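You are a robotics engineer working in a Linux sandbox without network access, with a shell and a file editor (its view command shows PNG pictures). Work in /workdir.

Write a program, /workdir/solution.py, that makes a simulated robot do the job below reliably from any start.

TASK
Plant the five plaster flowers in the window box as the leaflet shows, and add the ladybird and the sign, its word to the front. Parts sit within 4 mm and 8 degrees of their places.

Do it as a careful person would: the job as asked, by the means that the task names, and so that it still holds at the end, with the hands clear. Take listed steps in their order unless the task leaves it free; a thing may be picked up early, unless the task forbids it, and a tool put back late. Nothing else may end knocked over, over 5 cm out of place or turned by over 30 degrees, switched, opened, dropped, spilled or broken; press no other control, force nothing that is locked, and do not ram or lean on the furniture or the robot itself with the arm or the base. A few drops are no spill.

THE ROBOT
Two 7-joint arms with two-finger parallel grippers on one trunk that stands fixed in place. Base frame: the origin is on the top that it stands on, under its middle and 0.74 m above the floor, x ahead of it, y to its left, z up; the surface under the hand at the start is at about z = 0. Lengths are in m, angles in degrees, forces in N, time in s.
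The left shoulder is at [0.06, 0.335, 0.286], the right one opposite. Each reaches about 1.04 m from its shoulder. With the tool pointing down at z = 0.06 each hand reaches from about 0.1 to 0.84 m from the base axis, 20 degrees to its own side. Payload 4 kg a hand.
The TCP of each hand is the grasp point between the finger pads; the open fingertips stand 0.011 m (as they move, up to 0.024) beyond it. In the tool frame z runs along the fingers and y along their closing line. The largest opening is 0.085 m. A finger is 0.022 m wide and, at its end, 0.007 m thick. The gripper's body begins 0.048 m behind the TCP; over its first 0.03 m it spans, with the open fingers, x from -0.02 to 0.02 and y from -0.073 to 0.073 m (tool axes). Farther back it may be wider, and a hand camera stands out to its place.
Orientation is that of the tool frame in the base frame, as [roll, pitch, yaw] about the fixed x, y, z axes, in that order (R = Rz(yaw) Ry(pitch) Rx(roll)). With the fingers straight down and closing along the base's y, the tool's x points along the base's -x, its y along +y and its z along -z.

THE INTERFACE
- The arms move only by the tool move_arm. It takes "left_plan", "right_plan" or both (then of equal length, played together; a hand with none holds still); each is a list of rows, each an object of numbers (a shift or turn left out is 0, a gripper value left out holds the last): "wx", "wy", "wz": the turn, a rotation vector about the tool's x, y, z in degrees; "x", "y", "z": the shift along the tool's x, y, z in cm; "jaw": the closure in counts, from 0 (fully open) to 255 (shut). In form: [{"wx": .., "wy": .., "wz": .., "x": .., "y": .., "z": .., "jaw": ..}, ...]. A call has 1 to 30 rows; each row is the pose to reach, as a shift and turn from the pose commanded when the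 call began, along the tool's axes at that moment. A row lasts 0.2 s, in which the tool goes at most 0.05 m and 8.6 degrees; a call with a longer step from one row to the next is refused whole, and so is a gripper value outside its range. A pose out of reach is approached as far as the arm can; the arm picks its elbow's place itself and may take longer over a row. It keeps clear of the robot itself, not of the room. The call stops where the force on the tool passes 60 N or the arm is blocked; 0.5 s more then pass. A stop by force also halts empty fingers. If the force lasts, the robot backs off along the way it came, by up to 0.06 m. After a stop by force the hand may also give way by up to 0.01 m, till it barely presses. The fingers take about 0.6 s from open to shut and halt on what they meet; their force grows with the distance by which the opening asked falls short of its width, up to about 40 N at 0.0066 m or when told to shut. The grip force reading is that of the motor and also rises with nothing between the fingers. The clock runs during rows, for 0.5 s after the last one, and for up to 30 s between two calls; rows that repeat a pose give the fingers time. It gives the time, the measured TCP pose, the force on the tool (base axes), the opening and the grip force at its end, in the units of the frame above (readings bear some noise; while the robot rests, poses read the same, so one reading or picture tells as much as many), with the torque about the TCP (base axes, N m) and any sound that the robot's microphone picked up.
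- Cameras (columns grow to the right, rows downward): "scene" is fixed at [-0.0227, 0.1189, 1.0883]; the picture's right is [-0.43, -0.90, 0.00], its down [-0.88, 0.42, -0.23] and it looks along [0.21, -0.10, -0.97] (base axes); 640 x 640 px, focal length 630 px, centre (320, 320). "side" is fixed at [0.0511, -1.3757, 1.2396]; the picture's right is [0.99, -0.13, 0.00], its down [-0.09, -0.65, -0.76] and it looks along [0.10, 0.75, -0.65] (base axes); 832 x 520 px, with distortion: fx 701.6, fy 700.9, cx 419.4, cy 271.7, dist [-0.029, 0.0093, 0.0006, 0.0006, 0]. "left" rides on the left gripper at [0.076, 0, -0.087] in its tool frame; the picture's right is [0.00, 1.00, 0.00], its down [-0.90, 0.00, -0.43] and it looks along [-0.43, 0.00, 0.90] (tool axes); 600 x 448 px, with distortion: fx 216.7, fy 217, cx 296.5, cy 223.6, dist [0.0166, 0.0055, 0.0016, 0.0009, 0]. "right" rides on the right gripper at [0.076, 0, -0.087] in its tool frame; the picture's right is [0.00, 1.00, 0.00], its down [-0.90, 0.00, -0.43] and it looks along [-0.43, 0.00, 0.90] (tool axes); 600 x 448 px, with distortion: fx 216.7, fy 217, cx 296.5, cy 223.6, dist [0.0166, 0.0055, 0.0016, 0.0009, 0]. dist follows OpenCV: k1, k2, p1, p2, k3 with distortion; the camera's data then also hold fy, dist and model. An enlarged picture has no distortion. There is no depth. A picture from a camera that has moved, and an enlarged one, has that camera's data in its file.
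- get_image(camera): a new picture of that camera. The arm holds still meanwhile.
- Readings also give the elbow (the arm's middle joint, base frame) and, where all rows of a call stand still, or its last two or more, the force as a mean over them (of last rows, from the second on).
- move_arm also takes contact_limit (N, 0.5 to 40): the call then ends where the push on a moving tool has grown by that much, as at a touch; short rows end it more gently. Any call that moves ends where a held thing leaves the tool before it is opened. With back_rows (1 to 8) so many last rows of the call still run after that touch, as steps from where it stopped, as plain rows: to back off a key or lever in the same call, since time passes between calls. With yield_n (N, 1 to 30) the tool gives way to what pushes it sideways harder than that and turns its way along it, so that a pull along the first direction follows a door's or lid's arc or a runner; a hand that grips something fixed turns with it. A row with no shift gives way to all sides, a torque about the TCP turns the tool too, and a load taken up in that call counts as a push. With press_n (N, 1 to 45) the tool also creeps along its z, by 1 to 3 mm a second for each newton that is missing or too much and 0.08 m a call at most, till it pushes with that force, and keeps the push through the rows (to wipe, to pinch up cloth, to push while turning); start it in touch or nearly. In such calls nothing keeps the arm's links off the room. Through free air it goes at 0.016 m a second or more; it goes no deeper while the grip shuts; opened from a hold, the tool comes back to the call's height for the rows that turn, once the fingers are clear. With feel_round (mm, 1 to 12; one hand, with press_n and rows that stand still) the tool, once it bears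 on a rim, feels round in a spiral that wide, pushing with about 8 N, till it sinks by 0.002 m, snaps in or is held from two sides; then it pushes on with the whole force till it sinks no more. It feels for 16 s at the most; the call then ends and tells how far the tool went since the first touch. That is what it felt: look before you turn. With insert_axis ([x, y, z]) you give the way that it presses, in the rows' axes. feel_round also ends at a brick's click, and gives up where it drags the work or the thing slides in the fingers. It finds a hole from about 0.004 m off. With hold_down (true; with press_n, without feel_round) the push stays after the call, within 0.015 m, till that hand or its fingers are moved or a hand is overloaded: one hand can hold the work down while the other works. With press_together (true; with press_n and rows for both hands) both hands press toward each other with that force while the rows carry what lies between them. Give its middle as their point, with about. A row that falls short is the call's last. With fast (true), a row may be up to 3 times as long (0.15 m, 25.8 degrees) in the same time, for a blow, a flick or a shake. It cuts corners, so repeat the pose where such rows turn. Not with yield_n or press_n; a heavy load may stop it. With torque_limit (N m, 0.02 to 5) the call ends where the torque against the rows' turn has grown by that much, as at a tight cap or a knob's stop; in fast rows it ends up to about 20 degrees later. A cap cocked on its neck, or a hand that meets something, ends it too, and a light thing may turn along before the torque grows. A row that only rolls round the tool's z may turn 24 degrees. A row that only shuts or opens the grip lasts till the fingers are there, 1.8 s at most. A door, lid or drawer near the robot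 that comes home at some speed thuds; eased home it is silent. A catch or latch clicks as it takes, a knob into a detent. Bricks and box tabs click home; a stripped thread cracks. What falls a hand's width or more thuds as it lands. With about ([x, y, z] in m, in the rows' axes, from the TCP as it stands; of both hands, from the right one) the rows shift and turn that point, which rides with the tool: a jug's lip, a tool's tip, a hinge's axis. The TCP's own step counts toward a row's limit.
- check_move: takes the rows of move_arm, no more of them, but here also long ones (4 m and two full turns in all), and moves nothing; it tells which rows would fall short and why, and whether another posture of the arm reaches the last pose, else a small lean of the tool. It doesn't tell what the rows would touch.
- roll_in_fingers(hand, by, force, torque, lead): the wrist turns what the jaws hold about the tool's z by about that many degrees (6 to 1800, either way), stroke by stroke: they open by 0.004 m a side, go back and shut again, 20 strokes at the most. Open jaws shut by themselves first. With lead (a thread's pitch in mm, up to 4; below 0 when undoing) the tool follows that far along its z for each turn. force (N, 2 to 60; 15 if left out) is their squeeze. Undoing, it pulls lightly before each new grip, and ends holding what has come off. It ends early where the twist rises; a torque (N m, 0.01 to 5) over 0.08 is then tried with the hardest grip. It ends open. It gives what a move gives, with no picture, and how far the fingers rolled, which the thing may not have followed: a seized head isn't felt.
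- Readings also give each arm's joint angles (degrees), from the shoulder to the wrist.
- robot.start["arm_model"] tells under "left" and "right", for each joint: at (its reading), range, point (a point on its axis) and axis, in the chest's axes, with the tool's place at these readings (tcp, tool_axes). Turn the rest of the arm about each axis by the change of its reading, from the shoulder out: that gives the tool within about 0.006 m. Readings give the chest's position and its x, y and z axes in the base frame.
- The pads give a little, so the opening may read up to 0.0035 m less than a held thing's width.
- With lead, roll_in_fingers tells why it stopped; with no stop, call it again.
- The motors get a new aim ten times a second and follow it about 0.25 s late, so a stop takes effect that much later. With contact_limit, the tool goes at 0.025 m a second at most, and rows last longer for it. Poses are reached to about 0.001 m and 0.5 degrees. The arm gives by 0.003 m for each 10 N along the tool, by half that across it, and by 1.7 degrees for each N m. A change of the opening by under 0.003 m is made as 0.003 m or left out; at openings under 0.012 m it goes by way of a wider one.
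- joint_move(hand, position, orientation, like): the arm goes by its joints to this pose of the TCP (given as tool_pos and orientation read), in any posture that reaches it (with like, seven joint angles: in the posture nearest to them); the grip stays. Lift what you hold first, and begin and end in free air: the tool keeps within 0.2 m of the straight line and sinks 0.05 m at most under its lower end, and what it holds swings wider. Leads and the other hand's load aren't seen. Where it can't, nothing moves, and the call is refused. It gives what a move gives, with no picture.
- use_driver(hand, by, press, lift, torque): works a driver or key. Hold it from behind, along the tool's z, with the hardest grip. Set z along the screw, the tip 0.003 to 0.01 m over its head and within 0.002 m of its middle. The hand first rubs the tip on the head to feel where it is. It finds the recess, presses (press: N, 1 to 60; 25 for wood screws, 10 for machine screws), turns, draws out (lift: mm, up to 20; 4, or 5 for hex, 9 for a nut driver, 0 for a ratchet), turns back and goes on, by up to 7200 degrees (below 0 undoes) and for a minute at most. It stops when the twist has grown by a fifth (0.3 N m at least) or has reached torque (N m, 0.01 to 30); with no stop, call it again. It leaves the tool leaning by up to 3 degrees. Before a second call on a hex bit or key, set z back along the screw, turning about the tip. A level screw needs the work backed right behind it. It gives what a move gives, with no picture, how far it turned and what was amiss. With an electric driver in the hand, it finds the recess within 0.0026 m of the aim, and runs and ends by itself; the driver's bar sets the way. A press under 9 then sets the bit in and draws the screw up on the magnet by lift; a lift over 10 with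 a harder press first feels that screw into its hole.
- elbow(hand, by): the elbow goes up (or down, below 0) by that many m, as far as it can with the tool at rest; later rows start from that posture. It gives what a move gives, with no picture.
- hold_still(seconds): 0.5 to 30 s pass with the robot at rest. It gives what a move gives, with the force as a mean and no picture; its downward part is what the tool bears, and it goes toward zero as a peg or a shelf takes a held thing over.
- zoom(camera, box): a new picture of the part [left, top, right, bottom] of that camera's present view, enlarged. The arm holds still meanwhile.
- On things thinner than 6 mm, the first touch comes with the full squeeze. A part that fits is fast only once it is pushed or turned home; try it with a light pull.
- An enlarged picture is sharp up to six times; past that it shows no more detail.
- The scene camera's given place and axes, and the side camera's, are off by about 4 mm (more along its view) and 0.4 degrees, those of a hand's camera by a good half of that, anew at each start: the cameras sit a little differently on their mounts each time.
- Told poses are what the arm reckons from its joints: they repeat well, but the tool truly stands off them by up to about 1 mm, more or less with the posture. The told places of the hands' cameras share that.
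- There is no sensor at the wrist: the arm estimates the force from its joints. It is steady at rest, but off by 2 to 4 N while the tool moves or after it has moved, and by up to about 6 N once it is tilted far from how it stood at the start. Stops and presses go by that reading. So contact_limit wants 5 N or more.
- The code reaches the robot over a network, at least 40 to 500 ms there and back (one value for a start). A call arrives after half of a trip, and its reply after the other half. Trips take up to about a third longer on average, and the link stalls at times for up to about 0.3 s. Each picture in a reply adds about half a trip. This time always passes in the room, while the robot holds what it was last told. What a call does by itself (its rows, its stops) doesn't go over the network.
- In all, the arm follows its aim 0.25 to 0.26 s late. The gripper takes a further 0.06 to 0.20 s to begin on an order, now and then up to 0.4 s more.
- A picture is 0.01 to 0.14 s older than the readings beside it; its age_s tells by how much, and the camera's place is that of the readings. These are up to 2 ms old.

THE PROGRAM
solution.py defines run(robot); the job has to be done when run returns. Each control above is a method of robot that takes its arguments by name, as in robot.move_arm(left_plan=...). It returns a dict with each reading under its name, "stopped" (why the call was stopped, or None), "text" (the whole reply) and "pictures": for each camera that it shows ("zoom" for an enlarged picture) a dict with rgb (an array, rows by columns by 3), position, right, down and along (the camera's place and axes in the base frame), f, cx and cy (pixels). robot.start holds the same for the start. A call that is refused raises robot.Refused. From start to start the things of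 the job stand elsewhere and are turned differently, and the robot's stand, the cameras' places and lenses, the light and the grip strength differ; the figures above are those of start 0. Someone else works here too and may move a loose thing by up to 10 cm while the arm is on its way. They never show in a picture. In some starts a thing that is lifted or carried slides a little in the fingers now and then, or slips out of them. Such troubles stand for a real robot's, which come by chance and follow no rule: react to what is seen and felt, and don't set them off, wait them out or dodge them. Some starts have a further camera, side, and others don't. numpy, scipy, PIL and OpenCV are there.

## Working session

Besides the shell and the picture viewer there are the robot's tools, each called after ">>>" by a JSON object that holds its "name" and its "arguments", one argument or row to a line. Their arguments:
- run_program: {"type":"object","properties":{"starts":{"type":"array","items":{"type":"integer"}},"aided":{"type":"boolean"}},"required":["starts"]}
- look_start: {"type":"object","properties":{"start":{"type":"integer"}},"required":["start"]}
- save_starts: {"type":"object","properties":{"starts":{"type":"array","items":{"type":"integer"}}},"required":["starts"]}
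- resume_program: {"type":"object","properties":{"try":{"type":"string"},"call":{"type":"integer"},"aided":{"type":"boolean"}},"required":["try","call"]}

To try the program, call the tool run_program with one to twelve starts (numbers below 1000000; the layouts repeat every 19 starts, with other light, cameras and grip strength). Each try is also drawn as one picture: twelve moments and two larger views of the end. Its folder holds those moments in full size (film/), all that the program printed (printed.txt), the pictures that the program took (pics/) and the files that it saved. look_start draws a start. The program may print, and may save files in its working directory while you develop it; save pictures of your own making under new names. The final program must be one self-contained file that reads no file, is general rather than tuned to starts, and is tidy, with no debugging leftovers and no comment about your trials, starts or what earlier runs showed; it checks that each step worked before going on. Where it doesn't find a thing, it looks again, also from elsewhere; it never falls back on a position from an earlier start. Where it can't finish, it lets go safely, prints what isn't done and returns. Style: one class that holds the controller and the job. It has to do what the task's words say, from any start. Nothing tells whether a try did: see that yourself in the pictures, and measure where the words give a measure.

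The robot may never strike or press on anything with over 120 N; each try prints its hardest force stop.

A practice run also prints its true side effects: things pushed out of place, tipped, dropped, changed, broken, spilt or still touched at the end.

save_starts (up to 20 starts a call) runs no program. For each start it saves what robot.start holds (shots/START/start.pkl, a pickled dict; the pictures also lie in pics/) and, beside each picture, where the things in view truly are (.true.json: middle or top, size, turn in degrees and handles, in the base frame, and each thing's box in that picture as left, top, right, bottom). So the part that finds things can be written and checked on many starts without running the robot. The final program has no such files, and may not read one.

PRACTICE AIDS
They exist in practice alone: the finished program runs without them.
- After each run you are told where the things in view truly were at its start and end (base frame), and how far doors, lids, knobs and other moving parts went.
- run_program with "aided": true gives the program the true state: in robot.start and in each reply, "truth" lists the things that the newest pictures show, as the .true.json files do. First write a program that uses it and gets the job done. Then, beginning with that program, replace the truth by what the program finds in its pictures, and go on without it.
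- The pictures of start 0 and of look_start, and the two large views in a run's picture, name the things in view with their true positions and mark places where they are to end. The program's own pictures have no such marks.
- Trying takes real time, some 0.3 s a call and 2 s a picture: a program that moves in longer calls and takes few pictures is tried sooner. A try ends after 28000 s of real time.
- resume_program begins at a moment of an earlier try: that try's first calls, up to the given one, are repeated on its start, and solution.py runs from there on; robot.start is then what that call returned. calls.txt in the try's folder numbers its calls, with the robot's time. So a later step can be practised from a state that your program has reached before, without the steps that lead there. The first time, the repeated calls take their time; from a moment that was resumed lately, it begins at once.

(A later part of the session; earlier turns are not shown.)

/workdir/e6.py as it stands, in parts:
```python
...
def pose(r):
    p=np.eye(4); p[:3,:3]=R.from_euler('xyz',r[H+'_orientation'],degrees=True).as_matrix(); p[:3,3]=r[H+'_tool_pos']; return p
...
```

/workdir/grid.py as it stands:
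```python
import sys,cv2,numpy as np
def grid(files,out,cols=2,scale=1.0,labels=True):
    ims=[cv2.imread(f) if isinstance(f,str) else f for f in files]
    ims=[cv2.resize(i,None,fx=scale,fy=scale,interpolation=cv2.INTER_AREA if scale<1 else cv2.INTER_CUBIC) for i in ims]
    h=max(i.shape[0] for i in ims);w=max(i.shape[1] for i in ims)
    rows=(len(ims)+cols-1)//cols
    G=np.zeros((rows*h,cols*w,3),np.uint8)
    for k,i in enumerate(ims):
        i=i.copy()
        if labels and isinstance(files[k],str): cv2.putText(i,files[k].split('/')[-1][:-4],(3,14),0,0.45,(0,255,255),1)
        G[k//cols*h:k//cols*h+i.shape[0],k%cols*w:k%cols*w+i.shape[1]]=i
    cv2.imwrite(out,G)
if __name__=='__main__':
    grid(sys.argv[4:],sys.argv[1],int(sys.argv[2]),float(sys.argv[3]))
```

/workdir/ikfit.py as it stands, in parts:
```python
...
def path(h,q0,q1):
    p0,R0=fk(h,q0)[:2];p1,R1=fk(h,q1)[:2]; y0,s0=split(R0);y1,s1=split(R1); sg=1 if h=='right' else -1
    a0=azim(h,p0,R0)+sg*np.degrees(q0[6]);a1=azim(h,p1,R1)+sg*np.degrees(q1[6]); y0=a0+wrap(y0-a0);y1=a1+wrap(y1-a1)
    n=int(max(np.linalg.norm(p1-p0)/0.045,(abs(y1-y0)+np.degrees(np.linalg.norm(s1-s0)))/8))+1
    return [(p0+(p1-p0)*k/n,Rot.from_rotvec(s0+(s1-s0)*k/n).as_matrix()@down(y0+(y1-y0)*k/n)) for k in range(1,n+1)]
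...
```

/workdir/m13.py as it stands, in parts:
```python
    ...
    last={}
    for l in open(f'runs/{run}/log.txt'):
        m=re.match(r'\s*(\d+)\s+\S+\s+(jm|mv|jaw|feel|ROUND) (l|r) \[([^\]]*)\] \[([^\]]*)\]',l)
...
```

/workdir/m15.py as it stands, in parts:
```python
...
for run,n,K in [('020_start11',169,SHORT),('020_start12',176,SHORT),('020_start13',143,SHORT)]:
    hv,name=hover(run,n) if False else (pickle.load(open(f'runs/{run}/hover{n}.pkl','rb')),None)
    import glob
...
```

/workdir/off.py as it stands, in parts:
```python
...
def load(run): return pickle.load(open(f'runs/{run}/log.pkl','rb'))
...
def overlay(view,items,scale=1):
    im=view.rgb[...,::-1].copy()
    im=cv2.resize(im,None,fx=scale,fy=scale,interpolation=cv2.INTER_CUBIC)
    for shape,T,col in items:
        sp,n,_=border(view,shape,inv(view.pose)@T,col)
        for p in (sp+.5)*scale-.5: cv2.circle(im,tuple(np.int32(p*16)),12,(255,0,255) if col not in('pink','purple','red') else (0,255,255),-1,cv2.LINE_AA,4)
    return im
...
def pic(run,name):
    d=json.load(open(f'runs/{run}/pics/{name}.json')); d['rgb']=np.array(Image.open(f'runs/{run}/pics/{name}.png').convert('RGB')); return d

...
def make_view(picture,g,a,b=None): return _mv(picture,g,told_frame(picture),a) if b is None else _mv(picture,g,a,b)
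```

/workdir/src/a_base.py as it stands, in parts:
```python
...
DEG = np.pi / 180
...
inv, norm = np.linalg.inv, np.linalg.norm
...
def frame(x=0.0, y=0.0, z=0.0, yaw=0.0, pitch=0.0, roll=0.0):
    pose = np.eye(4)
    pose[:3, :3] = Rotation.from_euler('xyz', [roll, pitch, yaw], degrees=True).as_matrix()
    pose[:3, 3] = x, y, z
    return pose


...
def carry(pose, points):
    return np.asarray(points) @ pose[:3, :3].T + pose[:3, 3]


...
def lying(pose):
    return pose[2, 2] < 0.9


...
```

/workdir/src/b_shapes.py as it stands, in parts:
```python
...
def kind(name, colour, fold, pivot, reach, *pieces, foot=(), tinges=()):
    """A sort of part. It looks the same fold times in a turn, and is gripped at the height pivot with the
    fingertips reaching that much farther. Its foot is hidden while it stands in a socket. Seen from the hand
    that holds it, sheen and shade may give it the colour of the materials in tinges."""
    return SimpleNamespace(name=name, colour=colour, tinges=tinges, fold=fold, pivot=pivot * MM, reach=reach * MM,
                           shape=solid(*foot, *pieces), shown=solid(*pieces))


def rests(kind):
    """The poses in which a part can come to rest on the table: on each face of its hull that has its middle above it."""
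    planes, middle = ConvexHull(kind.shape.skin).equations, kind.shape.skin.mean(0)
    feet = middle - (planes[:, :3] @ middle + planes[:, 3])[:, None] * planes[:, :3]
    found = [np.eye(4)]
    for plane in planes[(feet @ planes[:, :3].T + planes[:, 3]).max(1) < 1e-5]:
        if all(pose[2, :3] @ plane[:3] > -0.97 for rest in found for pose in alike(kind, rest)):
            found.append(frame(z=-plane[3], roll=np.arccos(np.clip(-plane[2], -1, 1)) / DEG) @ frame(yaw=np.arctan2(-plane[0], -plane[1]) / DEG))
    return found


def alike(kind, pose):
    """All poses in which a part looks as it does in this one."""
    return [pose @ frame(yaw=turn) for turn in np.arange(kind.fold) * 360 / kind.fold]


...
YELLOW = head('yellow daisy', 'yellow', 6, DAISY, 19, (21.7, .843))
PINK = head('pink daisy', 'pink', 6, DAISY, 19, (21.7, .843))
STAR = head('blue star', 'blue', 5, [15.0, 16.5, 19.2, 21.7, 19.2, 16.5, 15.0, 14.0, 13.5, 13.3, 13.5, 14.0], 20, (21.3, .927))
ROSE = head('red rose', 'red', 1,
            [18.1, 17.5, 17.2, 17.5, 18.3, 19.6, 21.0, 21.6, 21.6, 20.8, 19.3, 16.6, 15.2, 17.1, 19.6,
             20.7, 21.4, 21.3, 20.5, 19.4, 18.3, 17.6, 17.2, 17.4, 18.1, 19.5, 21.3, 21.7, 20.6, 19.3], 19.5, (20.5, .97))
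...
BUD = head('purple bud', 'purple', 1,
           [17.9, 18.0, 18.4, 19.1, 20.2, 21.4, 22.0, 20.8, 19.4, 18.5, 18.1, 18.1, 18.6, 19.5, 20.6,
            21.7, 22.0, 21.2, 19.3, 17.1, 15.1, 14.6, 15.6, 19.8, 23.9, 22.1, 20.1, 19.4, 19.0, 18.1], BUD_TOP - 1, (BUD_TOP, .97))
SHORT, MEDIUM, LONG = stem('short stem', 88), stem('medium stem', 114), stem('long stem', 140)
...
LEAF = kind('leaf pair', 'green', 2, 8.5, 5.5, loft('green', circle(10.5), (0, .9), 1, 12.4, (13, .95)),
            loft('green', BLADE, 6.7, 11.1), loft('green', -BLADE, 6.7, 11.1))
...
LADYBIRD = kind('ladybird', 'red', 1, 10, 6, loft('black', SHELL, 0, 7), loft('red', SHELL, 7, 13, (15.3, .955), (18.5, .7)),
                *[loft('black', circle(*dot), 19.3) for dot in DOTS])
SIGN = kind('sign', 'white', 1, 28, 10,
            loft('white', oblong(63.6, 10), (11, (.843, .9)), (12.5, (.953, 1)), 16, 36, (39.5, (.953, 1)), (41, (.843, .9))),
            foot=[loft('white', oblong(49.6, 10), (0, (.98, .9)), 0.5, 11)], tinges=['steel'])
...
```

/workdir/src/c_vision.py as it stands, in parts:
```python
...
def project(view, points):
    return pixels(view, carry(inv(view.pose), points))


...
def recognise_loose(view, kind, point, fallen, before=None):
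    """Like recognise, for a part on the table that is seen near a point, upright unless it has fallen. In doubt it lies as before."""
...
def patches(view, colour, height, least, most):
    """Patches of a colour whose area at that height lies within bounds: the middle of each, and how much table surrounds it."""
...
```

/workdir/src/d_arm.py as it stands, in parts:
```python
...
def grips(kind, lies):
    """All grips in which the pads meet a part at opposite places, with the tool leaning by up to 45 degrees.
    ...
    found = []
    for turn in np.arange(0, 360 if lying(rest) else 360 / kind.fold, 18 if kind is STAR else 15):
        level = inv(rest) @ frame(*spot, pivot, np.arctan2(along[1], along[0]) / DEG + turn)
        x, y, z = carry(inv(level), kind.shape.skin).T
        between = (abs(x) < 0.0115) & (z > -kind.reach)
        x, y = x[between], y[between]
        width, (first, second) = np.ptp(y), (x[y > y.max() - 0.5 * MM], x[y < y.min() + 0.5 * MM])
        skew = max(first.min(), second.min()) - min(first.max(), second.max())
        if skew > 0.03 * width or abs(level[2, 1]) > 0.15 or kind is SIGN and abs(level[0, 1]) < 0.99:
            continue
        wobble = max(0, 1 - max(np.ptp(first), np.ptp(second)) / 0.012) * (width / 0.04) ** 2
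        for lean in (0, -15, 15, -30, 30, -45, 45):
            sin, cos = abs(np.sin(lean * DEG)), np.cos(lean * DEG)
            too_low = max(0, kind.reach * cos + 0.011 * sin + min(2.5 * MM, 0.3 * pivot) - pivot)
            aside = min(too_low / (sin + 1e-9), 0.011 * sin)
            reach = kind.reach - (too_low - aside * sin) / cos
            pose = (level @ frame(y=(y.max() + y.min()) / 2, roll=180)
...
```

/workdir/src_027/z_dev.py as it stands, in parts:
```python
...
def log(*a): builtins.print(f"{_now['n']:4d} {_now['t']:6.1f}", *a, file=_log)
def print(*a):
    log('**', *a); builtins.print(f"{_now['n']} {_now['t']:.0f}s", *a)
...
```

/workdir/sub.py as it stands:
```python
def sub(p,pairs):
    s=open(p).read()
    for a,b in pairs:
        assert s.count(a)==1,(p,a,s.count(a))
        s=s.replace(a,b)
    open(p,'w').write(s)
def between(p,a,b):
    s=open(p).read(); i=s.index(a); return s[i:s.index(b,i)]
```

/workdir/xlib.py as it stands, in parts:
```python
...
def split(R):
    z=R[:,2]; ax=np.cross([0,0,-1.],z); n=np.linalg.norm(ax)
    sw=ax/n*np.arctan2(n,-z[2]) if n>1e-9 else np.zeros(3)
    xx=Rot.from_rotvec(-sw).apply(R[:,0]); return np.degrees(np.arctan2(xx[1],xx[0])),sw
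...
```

```bash
cd /workdir && cat x1.py; cat fake.py; cat sub.py; cat lg.sh; cat ck.py; ls runs | tail -30
```

```text
def run(robot):
    box = _now['box'] = WindowBox(_Rec(robot)); s = box
    rng = np.random.default_rng(int(abs(robot.start['left_tool_pos'][0]) * 1e5))
    s.survey()
    order = [p for p in s.parts if p.kind is LEAF] + [p for p in s.parts if p.kind is LADYBIRD] + [p for p in s.parts if p.bay is None and p.kind not in (LEAF, LADYBIRD)] + [s.parts[k] for k in (5, 4, 2, 0)]
    wish = [(30, 0), (45, 0), (30, 90), (45, 90), (15, 90), (45, None)]
    for k, part in enumerate(order):
        for attempt in range(2):
            try:
                if part.pose is None: s.search(part.kind)
                ch = grips(part.kind)
                if k < 6:
                    lean, turn = wish[k]
                    ch = [g for g in ch if abs(np.degrees(np.arccos(-g.pose[2, 2])) - lean) < 1 and (turn is None or abs(abs(g.pose[0, 1]) - np.sin(turn * DEG)) < .01)]
                route = s.cheapest((0, [p]) for h in HANDS for p in s.picks(h, ch, part, .03 if part.on else .005))[1]
                log('=====', part.kind.name, 'x', wish[k] if k < 6 else '')
                if not route: break
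                s.fetch(route)
                hand = s.hand
                end = s.cheapest((0, [e]) for e in s.routes(hand, [s.grip], s.free_places(), .005))[1]
                s.travel(hand, end.high, end.postures[0])
                load = carry(s.tools[hand] @ inv(s.grip.pose), part.kind.shape.skin)
                s.measure_load(s.look(hand, np.vstack([load + c for c in .008 * CORNERS]))); _show('hover')
                part.pose = part.on = s.held = None
                log('DROP', part.kind.name, _pose(s.tools[hand] @ inv(s.grip.pose)))
                s.jaws(hand, s.grip.width + .006); robot.hold_still(seconds=1.5)
                v = s.look(hand, end.place[:3, 3] + .12 * CORNERS * [1, 1, 0]); cv2.imwrite(f'drop{k:02d}.jpg', v.rgb[..., ::-1])
                s.others = np.vstack([s.others, end.place[:3, 3] + .02 * CORNERS * [1, 1, 0] + [0, 0, .02]])
                s.parts = [p for p in s.parts if p is not part]
                break
            except RuntimeError as e:
                print(part.kind.name, e)
                if s.held: s.put_aside()
    s.clear_away()
    v = s.look('scene'); cv2.imwrite('end.jpg', v.rgb[..., ::-1])
import sys,time,glob
from off import *
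exec(open('src/e_job.py').read())
def truth(i):
    seen={}
    for f in glob.glob(f'shots/{i}/pics/*.true.json'):
        for t in json.load(open(f))['things']: seen[(t['name'],tuple(t['centre']))]=t
    return list(seen.values())
class Fake:
    class Refused(Exception): pass
    def __init__(s,i):
        s.start=start(i); s.st=dict(s.start); s.m={h:arm_model(s.start,h) for h in HANDS}; s.t=0; s.w=None
    def put(s,h,T,q):
        s.st=dict(s.st); s.st[h+'_tool_pos']=T[:3,3].tolist(); s.st[h+'_orientation']=Rotation.from_matrix(T[:3,:3]).as_euler('xyz',degrees=True).tolist(); s.st[h+'_joint angles']=list(q); s.st['stopped']=None
        return s.st
    def move_arm(s,**k):
        h='left' if 'left_plan' in k else 'right'; rows=k[h+'_plan']; T0=toolpose(s.st,h); q=s.st[h+'_joint angles']
        if 'jaw' in rows[0]:
            w=.0852-rows[0]['jaw']*.000334; s.st=dict(s.st); g=s.low and abs(s.st[h+'_width']-.019-w)<.0011; s.st[h+'_width']=s.st[h+'_width']-.014 if g else w; s.st[h+'_grasp_force']=20*g; s.t+=1.2; return s.st
        for r in rows[::3]+rows[-1:]:
            T=T0@nudge([r['x']/100,r['y']/100,r['z']/100,r['wx']*DEG,r['wy']*DEG,r['wz']*DEG]); q,c=follow(s.m[h],[q],T[None]); q=q[0]
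        if np.isinf(c[0]): print('      !! limit',h,q.round())
        s.t+=.5+.2*len(rows); s.low='contact_limit' in k
        return s.put(h,T,q)
    def joint_move(s,hand,position,orientation,like):
        s.t+=1.5+abs(np.array(like)-s.st[hand+'_joint angles']).max()/22; s.low=False
        return s.put(hand,frame(*position,*orientation[::-1]),like)
class W(WindowBox):
    def look(s,*a,**k): return None
    def measure(s,p,h): return True
    def measure_load(s,v): pass
    def measure_place(s,v,step): return s.goal(step)
    def planter_stands(s,h): return True
    def lower(s,r):
        s.move(r.hand,r.entry,raised(r.low,early_release(r))); return True
    def cheapest(s,plans):
        c,r=super().cheapest(plans)
        if r is not None:
            lean=np.degrees(np.arccos(np.clip(-r.low[2,2],-1,1)))
            s.nt+=f' [{r.hand[0]} c{c:.1f} t{r.crowding:.1f} l{lean:.0f} w{r.grip.width*1e3:.0f}'+(f' e{early_release(r)*1e3:.0f}' if early_release(r) else '')+']'
            s.worst=max(s.worst,c)
        else: s.nt+=' [none]'; s.worst=99
        return c,r
    def leg(s,*a):
        o=super().leg(*a); s.tt.append(round(o[0],1)); return o
    def travel(s,hand,goal,posture):
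        s.tt=[]; q=s.angles(hand)
        try: super().travel(hand,goal,posture)
        finally:
            if len(s.tt)>1: print('      travel',hand,q.round(),posture.round(),*s.tt[:15])
    def put_aside(s): s.nt+=' ASIDE'; super().put_aside()
NAMES={'red rose head':ROSE,'yellow daisy head':YELLOW,'pink daisy head':PINK,'purple bud head':BUD,'blue star flower head':STAR,'leaf pair':LEAF}
def setup(i,cls=W):
    f=Fake(i); w=cls(f); T=truth(i); f.w='grip'; f.low=False; w.nt=''; w.worst=0
    P=[t for t in T if 'planter' in t['name']][0]; L=[t for t in T if t['name']=='long stem'][0]
    w.shift(w.planter,frame(*P['centre'][:2],0,P['yaw'])); w.shift(w.rack,frame(*L['centre'][:2],0,L['yaw'])@frame(.035,-.072))
    for t in T:
        if t['name'] in NAMES:
            p=[p for p in w.missing() if p.kind is NAMES[t['name']]][0]; p.pose=frame(*t['centre'][:2],0,t['yaw'])
    rose=[p for p in w.parts if p.kind is ROSE][0]; best=(0,None)
    for v in w.views.values():
        for m,t in patches(v,'red',.012,4e-4,16e-4):
            if norm(m[:2]-rose.pose[:2,3])>.035 and t>.2:
                p,o,sh=recognise(v,LADYBIRD.shape,['red'],frame(*m[:2]),[0,90,180,270],.01)
                if o>best[0]: best=(o,p)
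    [p for p in w.parts if p.kind is LADYBIRD][0].pose=best[1]
    w.map_others(list(w.views.values()))
    return f,w
if __name__=='__main__':
  for i in map(int,sys.argv[1:]):
    f,w=setup(i); t0=time.time(); print('== layout',i,'others',len(w.others),'lady',w.parts[6].pose[:2,3])
    for step in w.steps:
        w.nt=''; w.worst=0; w.carry_out(step)
        if w.worst>6 or len(sys.argv)==2: print(f'  {step.kind.name:13s}',w.nt)
    print(f'  cpu {time.time()-t0:.0f} sim {f.t:.0f}',[s.kind.name for s in w.steps if not s.part])
def sub(p,pairs):
    s=open(p).read()
    for a,b in pairs:
        assert s.count(a)==1,(p,a,s.count(a))
        s=s.replace(a,b)
    open(p,'w').write(s)
def between(p,a,b):
    s=open(p).read(); i=s.index(a); return s[i:s.index(b,i)]
#!/bin/bash
# usage: lg.sh run [pattern]
f=$(ls -d /workdir/runs/$1*)/log.txt
if [ -z "$2" ]; then grep -E "=====|LOWER|\*\*|done|REFUSED|ROUND|Error|cpu" $f | sed 's/ q \[[^]]*\]//; s/  */ /g' | cut -c1-${W:-200}
else grep -E "$2" $f | sed 's/ q \[[^]]*\]//; s/  */ /g' | cut -c1-${W:-200}; fi
# summary of a run's logs
import re,glob,sys,collections
for f in sorted(glob.glob(f'runs/{sys.argv[1]}_*/log.txt'),key=lambda f:int(re.search(r'start(\d+)',f)[1])):
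    L=open(f).read().split('\n'); ev=[re.sub(r' +',' ',l).strip() for l in L if '**' in l or 'Error' in l]
    print(f.split('/')[1],L[-2].strip()); [print('     ',e[:150]) for e in ev if 'is planted' not in e]
024_start32
024_start33
025_start38
025_start39
025_start41
025_start42
025_start43
025_start46
025_start47
025_start52
025_start53
025_start54
025_start55
025_start56
026_start0
026_start2
026_start4
026_start9
027_start57
027_start58
027_start59
027_start60
027_start61
027_start62
027_start63
027_start64
027_start65
027_start66
027_start67
027_start68
```

```bash
cd /workdir && cat off.py && cat > r1.py <<'E'
from off import *
import time
for k in (YELLOW,STAR,ROSE,BUD,LEAF,LADYBIRD,SIGN,SHORT,MEDIUM,LONG):
    R=rests(k)
    print(k.name,len(R))
    planes=ConvexHull(k.shape.skin).equations
    for r in R:
        # footprint
        P=carry(r,k.shape.skin); low=P[P[:,2]<2e-4][:,:2]; m=carry(r,k.shape.skin.mean(0))
        try:
            H=ConvexHull(low).equations; marg=-(H[:,:2]@m[:2]+H[:,2]).max()
        except Exception: marg=-1e-3
        print('   tilt %.0f az %.0f h %.1f margin %.1f mm (%.1f deg) grips %d'%(np.degrees(np.arccos(r[2,2])),np.degrees(np.arctan2(r[2,1],r[2,0])),m[2]*1e3,marg*1e3,np.degrees(np.arctan2(marg,m[2])),len(grips(k,r))))
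E
python r1.py
```

```text
import pickle,numpy as np,cv2,os
exec(open('src/a_base.py').read()); exec(open('src/b_shapes.py').read()); exec(open('src/c_vision.py').read()); exec(open('src/d_arm.py').read())
np.set_printoptions(precision=3,suppress=True,linewidth=170)
from grid import grid
def load(run): return pickle.load(open(f'runs/{run}/log.pkl','rb'))
def start(i): return pickle.load(open(f'shots/{i}/start.pkl','rb'))
def gains(i,h): return white_balance(start(i)['pictures'][h]['rgb'])
def toolpose(st,h): return frame(*st[h+'_tool_pos'],*st[h+'_orientation'][::-1])
def overlay(view,items,scale=1):
    im=view.rgb[...,::-1].copy()
    im=cv2.resize(im,None,fx=scale,fy=scale,interpolation=cv2.INTER_CUBIC)
    for shape,T,col in items:
        sp,n,_=border(view,shape,inv(view.pose)@T,col)
        for p in (sp+.5)*scale-.5: cv2.circle(im,tuple(np.int32(p*16)),12,(255,0,255) if col not in('pink','purple','red') else (0,255,255),-1,cv2.LINE_AA,4)
    return im
def ortho(view,T,size,res):
    X,Y=np.meshgrid(np.arange(-size[0]/2,size[0]/2,res)+res/2,-(np.arange(-size[1]/2,size[1]/2,res)+res/2))
    return sample(view.rgb,project(view,carry(T,np.stack([X,Y,0*X],-1))))[...,::-1].copy()
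def ticks(im,size,res,step):
    for a in np.arange(-int(size[0]/2/step),int(size[0]/2/step)+1)*step:
        x=int(round((a+size[0]/2)/res-.5)); im[:,x:x+1]=im[:,x:x+1]//2+np.uint8([127,127,0]); cv2.putText(im,f'{a*1e3:.0f}',(x+2,12),0,0.35,(255,255,0))
    for a in np.arange(-int(size[1]/2/step),int(size[1]/2/step)+1)*step:
        y=int(round((size[1]/2-a)/res-.5)); im[y:y+1]=im[y:y+1]//2+np.uint8([127,127,0]); cv2.putText(im,f'{a*1e3:.0f}',(2,y-2),0,0.35,(255,255,0))
    return im
import json
from PIL import Image
def pic(run,name):
    d=json.load(open(f'runs/{run}/pics/{name}.json')); d['rgb']=np.array(Image.open(f'runs/{run}/pics/{name}.png').convert('RGB')); return d

_mv=make_view
def make_view(picture,g,a,b=None): return _mv(picture,g,told_frame(picture),a) if b is None else _mv(picture,g,a,b)
yellow daisy 5
   tilt 0 az 0 h 13.1 margin 10.9 mm (39.8 deg) grips 14
   tilt 50 az 52 h 17.4 margin 1.4 mm (4.6 deg) grips 14
   tilt 56 az 150 h 16.8 margin 1.7 mm (5.8 deg) grips 14
   tilt 90 az -150 h 18.9 margin 2.1 mm (6.5 deg) grips 14
   tilt 180 az -90 h 8.6 margin 15.9 mm (61.6 deg) grips 84
blue star 7
   tilt 0 az 0 h 13.3 margin 11.0 mm (39.5 deg) grips 28
   tilt 62 az -126 h 16.5 margin 4.9 mm (16.5 deg) grips 14
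   tilt 48 az -172 h 17.2 margin 1.0 mm (3.5 deg) grips 0
   tilt 50 az 142 h 17.2 margin 0.4 mm (1.4 deg) grips 0
   tilt 90 az 162 h 17.3 margin 2.3 mm (7.7 deg) grips 14
   tilt 180 az 90 h 8.0 margin 16.0 mm (63.5 deg) grips 140
   tilt 45 az 22 h 17.6 margin 0.0 mm (0.1 deg) grips 14
red rose 21
   tilt 0 az 0 h 13.1 margin 11.0 mm (40.1 deg) grips 140
   tilt 54 az -52 h 17.2 margin 0.6 mm (2.1 deg) grips 14
   tilt 49 az 158 h 17.0 margin 0.9 mm (2.9 deg) grips 14
   tilt 64 az -158 h 16.1 margin 2.0 mm (7.2 deg) grips 14
   tilt 53 az -128 h 16.9 margin 0.1 mm (0.4 deg) grips 14
   tilt 61 az -37 h 16.8 margin 3.8 mm (12.8 deg) grips 14
   tilt 54 az -22 h 17.2 margin 0.4 mm (1.2 deg) grips 14
   tilt 49 az 1 h 17.5 margin 0.2 mm (0.5 deg) grips 14
   tilt 64 az 88 h 16.4 margin 1.4 mm (4.9 deg) grips 14
   tilt 52 az 112 h 17.0 margin 0.8 mm (2.7 deg) grips 14
   tilt 47 az -82 h 17.2 margin 1.3 mm (4.4 deg) grips 14
   tilt 54 az 52 h 17.2 margin 0.4 mm (1.3 deg) grips 14
   tilt 48 az 22 h 17.4 margin 1.5 mm (4.9 deg) grips 14
   tilt 45 az 82 h 17.3 margin 0.1 mm (0.3 deg) grips 14
   tilt 90 az -37 h 18.0 margin 2.1 mm (6.5 deg) grips 14
   tilt 90 az 13 h 21.7 margin 0.6 mm (1.5 deg) grips 14
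   tilt 90 az 142 h 21.4 margin 0.6 mm (1.6 deg) grips 14
   tilt 90 az -85 h 21.6 margin 0.6 mm (1.7 deg) grips 14
   tilt 90 az -155 h 16.9 margin 2.1 mm (6.9 deg) grips 14
   tilt 90 az 86 h 17.3 margin 2.1 mm (6.8 deg) grips 14
   tilt 180 az -90 h 7.4 margin 16.4 mm (65.5 deg) grips 140
purple bud 16
   tilt 0 az 0 h 14.2 margin 10.9 mm (37.5 deg) grips 126
   tilt 56 az 158 h 17.4 margin 0.6 mm (1.9 deg) grips 0
   tilt 61 az 177 h 16.9 margin 1.5 mm (4.9 deg) grips 14
   tilt 47 az 82 h 18.2 margin 0.7 mm (2.1 deg) grips 14
   tilt 51 az -22 h 18.1 margin 0.3 mm (0.8 deg) grips 14
   tilt 64 az 63 h 17.2 margin 4.6 mm (14.9 deg) grips 14
   tilt 47 az 22 h 18.3 margin 1.4 mm (4.3 deg) grips 14
   tilt 178 az -70 h 9.5 margin 3.6 mm (20.8 deg) grips 126
   tilt 41 az 112 h 18.2 margin 0.9 mm (2.8 deg) grips 14
   tilt 59 az -64 h 17.4 margin 0.6 mm (1.9 deg) grips 14
   tilt 51 az -82 h 17.8 margin 0.5 mm (1.7 deg) grips 14
   tilt 48 az -128 h 17.7 margin 0.8 mm (2.6 deg) grips 14
   tilt 90 az 177 h 17.5 margin 2.5 mm (8.0 deg) grips 14
   tilt 90 az 63 h 17.6 margin 3.2 mm (10.5 deg) grips 14
   tilt 90 az 8 h 22.3 margin 0.8 mm (2.1 deg) grips 14
   tilt 90 az -59 h 18.1 margin 1.8 mm (5.8 deg) grips 14
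leaf pair 4
   tilt 0 az 0 h 7.3 margin 9.1 mm (51.2 deg) grips 28
   tilt 90 az -83 h 10.4 margin 1.1 mm (5.9 deg) grips 14
   tilt 90 az 82 h 10.4 margin 1.1 mm (5.9 deg) grips 14
   tilt 180 az -90 h 5.7 margin 9.6 mm (59.4 deg) grips 56
ladybird 8
   tilt 0 az 0 h 11.8 margin 15.1 mm (52.0 deg) grips 168
   tilt 90 az -103 h 17.2 margin 0.3 mm (0.9 deg) grips 14
   tilt 90 az -180 h 15.3 margin 1.2 mm (4.4 deg) grips 14
   tilt 90 az 18 h 15.4 margin 1.2 mm (4.3 deg) grips 14
   tilt 90 az 164 h 15.1 margin 1.2 mm (4.4 deg) grips 14
   tilt 90 az 86 h 17.0 margin 0.5 mm (1.8 deg) grips 14
   tilt 90 az -81 h 16.6 margin 1.2 mm (4.0 deg) grips 14
   tilt 180 az 90 h 7.5 margin 7.7 mm (46.0 deg) grips 168
sign 8
   tilt 0 az 0 h 19.8 margin 4.3 mm (12.4 deg) grips 14
   tilt 90 az 0 h 32.7 margin 3.8 mm (6.6 deg) grips 0
   tilt 65 az 0 h 31.4 margin 4.8 mm (8.8 deg) grips 0
   tilt 90 az -90 h 4.8 margin 19.3 mm (75.9 deg) grips 14
   tilt 90 az 180 h 30.9 margin 3.8 mm (7.0 deg) grips 0
   tilt 90 az 90 h 5.2 margin 19.3 mm (75.0 deg) grips 14
   tilt 65 az 180 h 29.7 margin 4.8 mm (9.2 deg) grips 0
   tilt 180 az -90 h 21.2 margin 4.3 mm (11.6 deg) grips 14
short stem 3
   tilt 0 az 0 h 42.4 margin 3.8 mm (5.1 deg) grips 7
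   tilt 90 az -173 h 7.7 margin 0.1 mm (0.5 deg) grips 14
   tilt 180 az 90 h 45.6 margin 3.1 mm (3.8 deg) grips 168
medium stem 3
   tilt 0 az 0 h 53.0 margin 3.8 mm (4.1 deg) grips 7
   tilt 93 az 157 h 7.7 margin 1.0 mm (7.1 deg) grips 14
   tilt 180 az 90 h 61.0 margin 3.1 mm (2.9 deg) grips 168
long stem 3
   tilt 0 az 0 h 65.1 margin 3.8 mm (3.3 deg) grips 7
   tilt 92 az 157 h 7.3 margin 0.9 mm (7.1 deg) grips 14
   tilt 180 az 90 h 74.9 margin 3.1 mm (2.3 deg) grips 168
```

```bash
cd /workdir && ls runs/026_start0 runs/026_start2 runs/026_start4; grep -i -E "DROP" runs/026_start0/log.txt | head -20
```

```text
runs/026_start0:
calls.txt
drop00.jpg
drop02.jpg
drop04.jpg
drop05.jpg
drop06.jpg
drop07.jpg
drop08.jpg
drop09.jpg
drop10.jpg
drop11.jpg
drop12.jpg
drop13.jpg
drop14.jpg
end.jpg
film
film.png
hover101.pkl
hover115.pkl
hover128.pkl
hover142.pkl
hover160.pkl
hover174.pkl
hover187.pkl
hover200.pkl
hover213.pkl
hover49.pkl
hover62.pkl
hover75.pkl
hover88.pkl
log.txt
ov
pics
printed.txt
solution.py

runs/026_start2:
calls.txt
drop00.jpg
drop02.jpg
drop04.jpg
drop05.jpg
drop06.jpg
drop07.jpg
drop08.jpg
drop09.jpg
drop10.jpg
drop11.jpg
drop12.jpg
drop13.jpg
drop14.jpg
end.jpg
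film
film.png
hover100.pkl
hover113.pkl
hover126.pkl
hover139.pkl
hover152.pkl
hover166.pkl
hover179.pkl
hover192.pkl
hover205.pkl
hover48.pkl
hover61.pkl
hover74.pkl
hover87.pkl
log.txt
ov
pics
printed.txt
solution.py

runs/026_start4:
calls.txt
drop01.jpg
drop02.jpg
drop05.jpg
drop06.jpg
drop07.jpg
drop08.jpg
drop09.jpg
drop10.jpg
drop11.jpg
drop12.jpg
drop13.jpg
drop14.jpg
end.jpg
film
film.png
hover100.pkl
hover113.pkl
hover126.pkl
hover143.pkl
hover157.pkl
hover170.pkl
hover183.pkl
hover196.pkl
hover45.pkl
hover58.pkl
hover71.pkl
hover86.pkl
log.txt
ov
pics
printed.txt
solution.py
  49  111.5 DROP leaf pair [194.5 -32.7 203.6 y-150.0 lean0.3]
  62  139.7 DROP leaf pair [192.8 62.4 194.0 y119.7 lean0.1]
  75  171.6 DROP leaf pair [448.0 34.5 189.4 y149.5 lean0.2]
  88  199.1 DROP ladybird [181.0 198.6 201.2 y-59.8 lean0.3]
 101  224.8 DROP yellow daisy [456.6 -120.1 185.4 y-149.7 lean0.1]
 115  261.9 DROP purple bud [344.5 -301.5 191.6 y59.9 lean0.1]
 128  286.9 DROP red rose [266.6 -301.4 194.9 y-30.0 lean0.1]
 142  315.7 DROP blue star [168.1 -143.1 184.9 y-29.9 lean0.2]
 160  350.6 DROP pink daisy [432.3 -263.1 185.3 y-30.1 lean0.2]
 174  381.5 DROP sign [432.3 -23.4 184.4 y-60.1 lean0.3]
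 187  408.3 DROP short stem [216.4 -0.1 185.0 y-0.4 lean0.4]
 200  434.5 DROP medium stem [167.8 -239.9 184.8 y29.7 lean0.3]
 213  461.5 DROP long stem [214.7 -47.8 184.8 y90.1 lean0.4]
```

```bash
cd /workdir && python - <<'E'
from sub import *
p='src/b_shapes.py'
sub(p,[(between(p,'def rests(kind):','def alike('),'''def rests(kind):
    """The poses in which a part can come to rest: upright, or on a face of its hull that has its middle low above it."""
    planes, middle = ConvexHull(kind.shape.skin).equations, kind.shape.skin.mean(0)
    downs, heights = planes[:, :3], -planes @ np.r_[middle, 1]
    steady = ((middle + heights[:, None] * downs) @ downs.T + planes[:, 3]).max(1) < 1e-5
    found = [np.eye(4)]
    for k in np.argsort(heights):
        if steady[k] and heights[k] < 0.022 and all(pose[2, :3] @ downs[k] > -0.93 for rest in found for pose in alike(kind, rest)):
            x, y, z = -downs[k]
            found.append(frame(z=-planes[k, 3], roll=np.arctan2(np.hypot(x, y), z) / DEG) @ frame(yaw=np.arctan2(x, y) / DEG))
    return found


''')])
p='src/d_arm.py'
sub(p,[("        if skew > 0.03 * width or abs(level[2, 1]) > 0.15 or kind is SIGN and abs(level[0, 1]) < 0.99:",
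"        if skew > 0.03 * width and not lying(rest) or abs(level[2, 1]) > 0.15 or kind is SIGN and abs(level[0, 1]) < 0.99:")])
E
python r1.py; ls runs/026_start0/pics | head -50; grep -n "zoom" runs/026_start0/calls.txt | head -20
```

```text
yellow daisy 4
   tilt 0 az 0 h 13.1 margin 10.9 mm (39.8 deg) grips 14
   tilt 180 az -90 h 8.6 margin 15.9 mm (61.6 deg) grips 168
   tilt 56 az 150 h 16.8 margin 1.7 mm (5.8 deg) grips 14
   tilt 90 az -150 h 18.9 margin 2.1 mm (6.5 deg) grips 14
blue star 5
   tilt 0 az 0 h 13.3 margin 11.0 mm (39.5 deg) grips 28
   tilt 180 az 90 h 8.0 margin 16.0 mm (63.5 deg) grips 140
   tilt 63 az 162 h 16.4 margin 3.8 mm (13.0 deg) grips 14
   tilt 48 az -172 h 17.2 margin 1.0 mm (3.5 deg) grips 14
   tilt 90 az 162 h 17.3 margin 2.3 mm (7.7 deg) grips 14
red rose 20
   tilt 0 az 0 h 13.1 margin 11.0 mm (40.1 deg) grips 140
   tilt 180 az -90 h 7.4 margin 16.4 mm (65.5 deg) grips 168
   tilt 64 az -158 h 16.1 margin 2.0 mm (7.2 deg) grips 14
   tilt 64 az 86 h 16.4 margin 2.4 mm (8.1 deg) grips 14
   tilt 61 az -37 h 16.8 margin 3.8 mm (12.8 deg) grips 14
   tilt 53 az 172 h 16.8 margin 0.4 mm (1.5 deg) grips 14
   tilt 53 az -128 h 16.9 margin 0.1 mm (0.4 deg) grips 14
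   tilt 90 az -155 h 16.9 margin 2.1 mm (6.9 deg) grips 14
   tilt 52 az 112 h 17.0 margin 0.8 mm (2.7 deg) grips 14
   tilt 47 az 142 h 17.0 margin 1.3 mm (4.5 deg) grips 14
   tilt 47 az -98 h 17.2 margin 1.3 mm (4.3 deg) grips 14
   tilt 54 az 53 h 17.2 margin 0.2 mm (0.8 deg) grips 14
   tilt 90 az 86 h 17.2 margin 2.1 mm (6.8 deg) grips 14
   tilt 49 az -68 h 17.3 margin 1.6 mm (5.4 deg) grips 14
   tilt 51 az -8 h 17.4 margin 1.3 mm (4.3 deg) grips 14
   tilt 48 az 22 h 17.4 margin 1.5 mm (4.9 deg) grips 14
   tilt 90 az -37 h 18.0 margin 2.1 mm (6.5 deg) grips 14
   tilt 90 az 142 h 21.4 margin 0.6 mm (1.6 deg) grips 14
   tilt 90 az -95 h 21.5 margin -0.0 mm (-0.0 deg) grips 14
   tilt 90 az 13 h 21.7 margin 0.6 mm (1.5 deg) grips 14
purple bud 16
   tilt 0 az 0 h 14.2 margin 10.9 mm (37.5 deg) grips 126
   tilt 178 az -70 h 9.5 margin 3.6 mm (20.8 deg) grips 168
   tilt 61 az -172 h 16.9 margin 2.1 mm (7.1 deg) grips 14
   tilt 64 az 63 h 17.2 margin 4.6 mm (14.9 deg) grips 14
   tilt 60 az -53 h 17.3 margin 1.5 mm (5.0 deg) grips 14
   tilt 56 az 158 h 17.4 margin 0.6 mm (1.9 deg) grips 14
   tilt 90 az -178 h 17.5 margin 2.7 mm (8.9 deg) grips 14
   tilt 90 az 63 h 17.6 margin 3.2 mm (10.5 deg) grips 14
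   tilt 48 az -128 h 17.7 margin 0.8 mm (2.6 deg) grips 14
   tilt 51 az -82 h 17.8 margin 0.5 mm (1.7 deg) grips 14
   tilt 44 az 128 h 18.1 margin 1.0 mm (3.1 deg) grips 14
   tilt 51 az -22 h 18.1 margin 0.3 mm (0.8 deg) grips 14
   tilt 90 az -55 h 18.1 margin 2.7 mm (8.5 deg) grips 14
   tilt 47 az 82 h 18.2 margin 0.7 mm (2.1 deg) grips 14
   tilt 50 az 37 h 18.2 margin 0.5 mm (1.4 deg) grips 14
   tilt 46 az 8 h 18.3 margin 1.4 mm (4.4 deg) grips 14
leaf pair 3
   tilt 0 az 0 h 7.3 margin 9.1 mm (51.2 deg) grips 28
   tilt 180 az -90 h 5.7 margin 9.6 mm (59.4 deg) grips 168
   tilt 90 az 98 h 10.4 margin 1.7 mm (9.1 deg) grips 14
ladybird 8
   tilt 0 az 0 h 11.8 margin 15.1 mm (52.0 deg) grips 168
   tilt 180 az 90 h 7.5 margin 7.7 mm (46.0 deg) grips 168
   tilt 90 az 164 h 15.1 margin 1.2 mm (4.4 deg) grips 14
   tilt 90 az 10 h 15.3 margin 1.2 mm (4.4 deg) grips 14
   tilt 90 az -174 h 15.3 margin 1.2 mm (4.3 deg) grips 14
   tilt 90 az -81 h 16.6 margin 1.2 mm (4.0 deg) grips 14
   tilt 90 az 86 h 17.0 margin 0.5 mm (1.8 deg) grips 14
   tilt 90 az -103 h 17.2 margin 0.3 mm (0.9 deg) grips 14
sign 4
   tilt 0 az 0 h 19.8 margin 4.3 mm (12.4 deg) grips 14
   tilt 90 az -90 h 4.8 margin 19.3 mm (75.9 deg) grips 14
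   tilt 90 az 90 h 5.2 margin 19.3 mm (75.0 deg) grips 14
   tilt 180 az -90 h 21.2 margin 4.3 mm (11.6 deg) grips 14
short stem 2
   tilt 0 az 0 h 42.4 margin 3.8 mm (5.1 deg) grips 7
   tilt 86 az 172 h 7.7 margin 0.5 mm (3.6 deg) grips 14
medium stem 2
   tilt 0 az 0 h 53.0 margin 3.8 mm (4.1 deg) grips 7
   tilt 93 az -173 h 7.7 margin 1.0 mm (7.5 deg) grips 14
long stem 2
   tilt 0 az 0 h 65.1 margin 3.8 mm (3.3 deg) grips 7
   tilt 92 az 173 h 7.3 margin 1.0 mm (7.5 deg) grips 14
000_left.json
000_left.png
000_right.json
000_right.png
000_scene.json
000_scene.png
000_side.json
000_side.png
004_left.json
004_left.png
007_left.json
007_left.png
010_left.json
010_left.png
013_left.json
013_left.png
018_right.json
018_right.png
021_right.json
021_right.png
024_right.json
024_right.png
027_right.json
027_right.png
030_scene.json
030_scene.png
031_side.json
031_side.png
032_scene.json
032_scene.png
033_zoom.json
033_zoom.png
034_zoom.json
034_zoom.png
035_zoom.json
035_zoom.png
036_zoom.json
036_zoom.png
037_zoom.json
037_zoom.png
038_zoom.json
038_zoom.png
039_zoom.json
039_zoom.png
040_zoom.json
040_zoom.png
041_zoom.json
041_zoom.png
043_zoom.json
043_zoom.png
23:23 77.5 s zoom
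24:24 78.2 s zoom
25:25 78.8 s zoom
26:26 79.5 s zoom
27:27 80.1 s zoom
28:28 80.7 s zoom
29:29 81.3 s zoom
30:30 81.9 s zoom
31:31 82.5 s zoom
32:32 83.4 s zoom
33:33 84.2 s zoom
34:34 85.1 s zoom
35:35 85.8 s zoom
36:36 86.6 s zoom
38:38 87.7 s zoom
41:41 94.8 s zoom
49:49 111.8 s zoom
52:52 116.3 s zoom
55:55 123.1 s zoom
63:63 140.0 s zoom
```

```bash
cd /workdir && cat > r2.py <<'E'
from off import *
import glob,re,time,sys
KINDS={k.name:k for k in (YELLOW,PINK,STAR,ROSE,BUD,LEAF,LADYBIRD,SIGN,SHORT,MEDIUM,LONG)}
tiles=[]
for run in sys.argv[1:]:
    calls=[l.split() for l in open(f'runs/{run}/calls.txt') if l[0].isdigit()]
    zooms=[int(c[0]) for c in calls if 'zoom' in c]
    files=sorted(glob.glob(f'runs/{run}/pics/*_zoom.png'))
    assert len(files)==len(zooms),(len(files),len(zooms))
    for l in open(f'runs/{run}/log.txt'):
        m=re.match(r' *(\d+) +\S+ DROP ([a-z ]+) \[',l)
        if not m: continue
        n=int(m[1]); kind=KINDS[m[2]]
        H=pickle.load(open(f'runs/{run}/hover{n}.pkl','rb'))
        z=[k for k,c in enumerate(zooms) if c>n+1][0]
        P=pic(run,os.path.basename(files[z])[:-4])
        v=make_view(P,H['gains'],inv(H['told'])@H['pose'])
        for mid,tab in patches(v,kind.colour,.012,2e-4,35e-4):
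            if tab<.2: continue
            t0=time.time(); pose,cover,share=recognise_loose(v,kind,mid,True)
            tilt=np.degrees(np.arccos(pose[2,2]))
            print(run,n,kind.name,mid[:2],f'tilt {tilt:.0f} cover {cover:.2f} share {share:.2f} t {time.time()-t0:.1f}')
            im=overlay(v,[(kind.shape,pose,kind.colour)],3); c=project(v,carry(pose,kind.shape.middle))*3
            r=int(max(np.ptp(project(v,carry(pose,kind.shape.skin)),axis=0))*3*.75)
            t=cv2.resize(cv2.getRectSubPix(im,(2*r,2*r),tuple(map(float,c))),(200,200),interpolation=cv2.INTER_AREA)
            cv2.putText(t,f'{kind.name[:9]} {tilt:.0f} {cover:.2f} {share:.2f}',(2,12),0,.4,(255,255,255)); tiles.append(t)
while len(tiles)%8: tiles.append(tiles[0]*0)
cv2.imwrite('v/r2.png',np.vstack([np.hstack(tiles[i:i+8]) for i in range(0,len(tiles),8)]))
E
python r2.py 026_start0 026_start2 026_start4
```

```text
026_start0 49 leaf pair [0.091 0.121] tilt 0 cover 0.93 share 0.94 t 0.9
026_start0 49 leaf pair [ 0.198 -0.035] tilt 0 cover 0.88 share 0.99 t 0.7
026_start0 62 leaf pair [0.091 0.122] tilt 0 cover 0.90 share 0.98 t 0.9
026_start0 62 leaf pair [ 0.198 -0.034] tilt 0 cover 0.90 share 0.97 t 0.9
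026_start0 62 leaf pair [0.208 0.141] tilt 0 cover 0.82 share 0.82 t 0.9
026_start0 62 leaf pair [0.23  0.084] tilt 180 cover 0.88 share 0.94 t 0.9
026_start0 174 sign [ 0.256 -0.274] tilt 0 cover 0.24 share 0.25 t 1.3
026_start0 200 medium stem [0.386 0.09 ] tilt 0 cover 0.36 share 0.13 t 0.4
026_start2 48 leaf pair [ 0.219 -0.038] tilt 0 cover 0.90 share 0.98 t 0.9
026_start2 48 leaf pair [ 0.291 -0.16 ] tilt 0 cover 0.88 share 0.99 t 0.9
026_start2 61 leaf pair [0.076 0.206] tilt 0 cover 0.92 share 1.00 t 0.9
026_start2 61 leaf pair [0.197 0.184] tilt 0 cover 0.48 share 0.59 t 0.9
026_start2 74 leaf pair [ 0.277 -0.149] tilt 90 cover 0.56 share 0.29 t 0.9
026_start4 45 leaf pair [ 0.226 -0.119] tilt 0 cover 0.83 share 0.96 t 0.8
026_start4 45 leaf pair [0.218 0.289] tilt 0 cover 0.82 share 0.86 t 0.7
026_start4 45 leaf pair [0.075 0.196] tilt 0 cover 0.84 share 0.79 t 0.5
026_start4 58 leaf pair [ 0.228 -0.116] tilt 0 cover 0.93 share 0.92 t 0.9
026_start4 58 leaf pair [0.065 0.048] tilt 90 cover 0.60 share 0.29 t 0.9
026_start4 157 sign [ 0.071 -0.314] tilt 180 cover 0.53 share 0.14 t 1.3
026_start4 157 sign [ 0.014 -0.042] tilt 0 cover 0.70 share 0.38 t 1.3
026_start4 157 sign [-0.094 -0.26 ] tilt 90 cover 0.33 share 0.31 t 1.3
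026_start4 170 short stem [ 0.218 -0.114] tilt 86 cover 0.39 share 0.25 t 0.5
026_start4 170 short stem [0.042 0.09 ] tilt 86 cover 0.47 share 0.18 t 0.5
026_start4 183 medium stem [0.459 0.299] tilt 0 cover 0.77 share 0.73 t 0.4
```

```bash
cd /workdir && python - <<'E'
import cv2,glob,numpy as np
from grid import grid
ims=[cv2.resize(cv2.imread(f),(300,224)) for f in sorted(glob.glob('runs/026_start0/drop*.jpg'))]
ims+= [cv2.resize(cv2.imread(f'runs/026_start{i}/end.jpg'),(300,224)) for i in (0,2)]
cv2.imwrite('v/r2b.png',np.vstack([np.hstack(ims[i:i+5]) for i in range(0,15,5)]))
E
```

```text
(no output)
```

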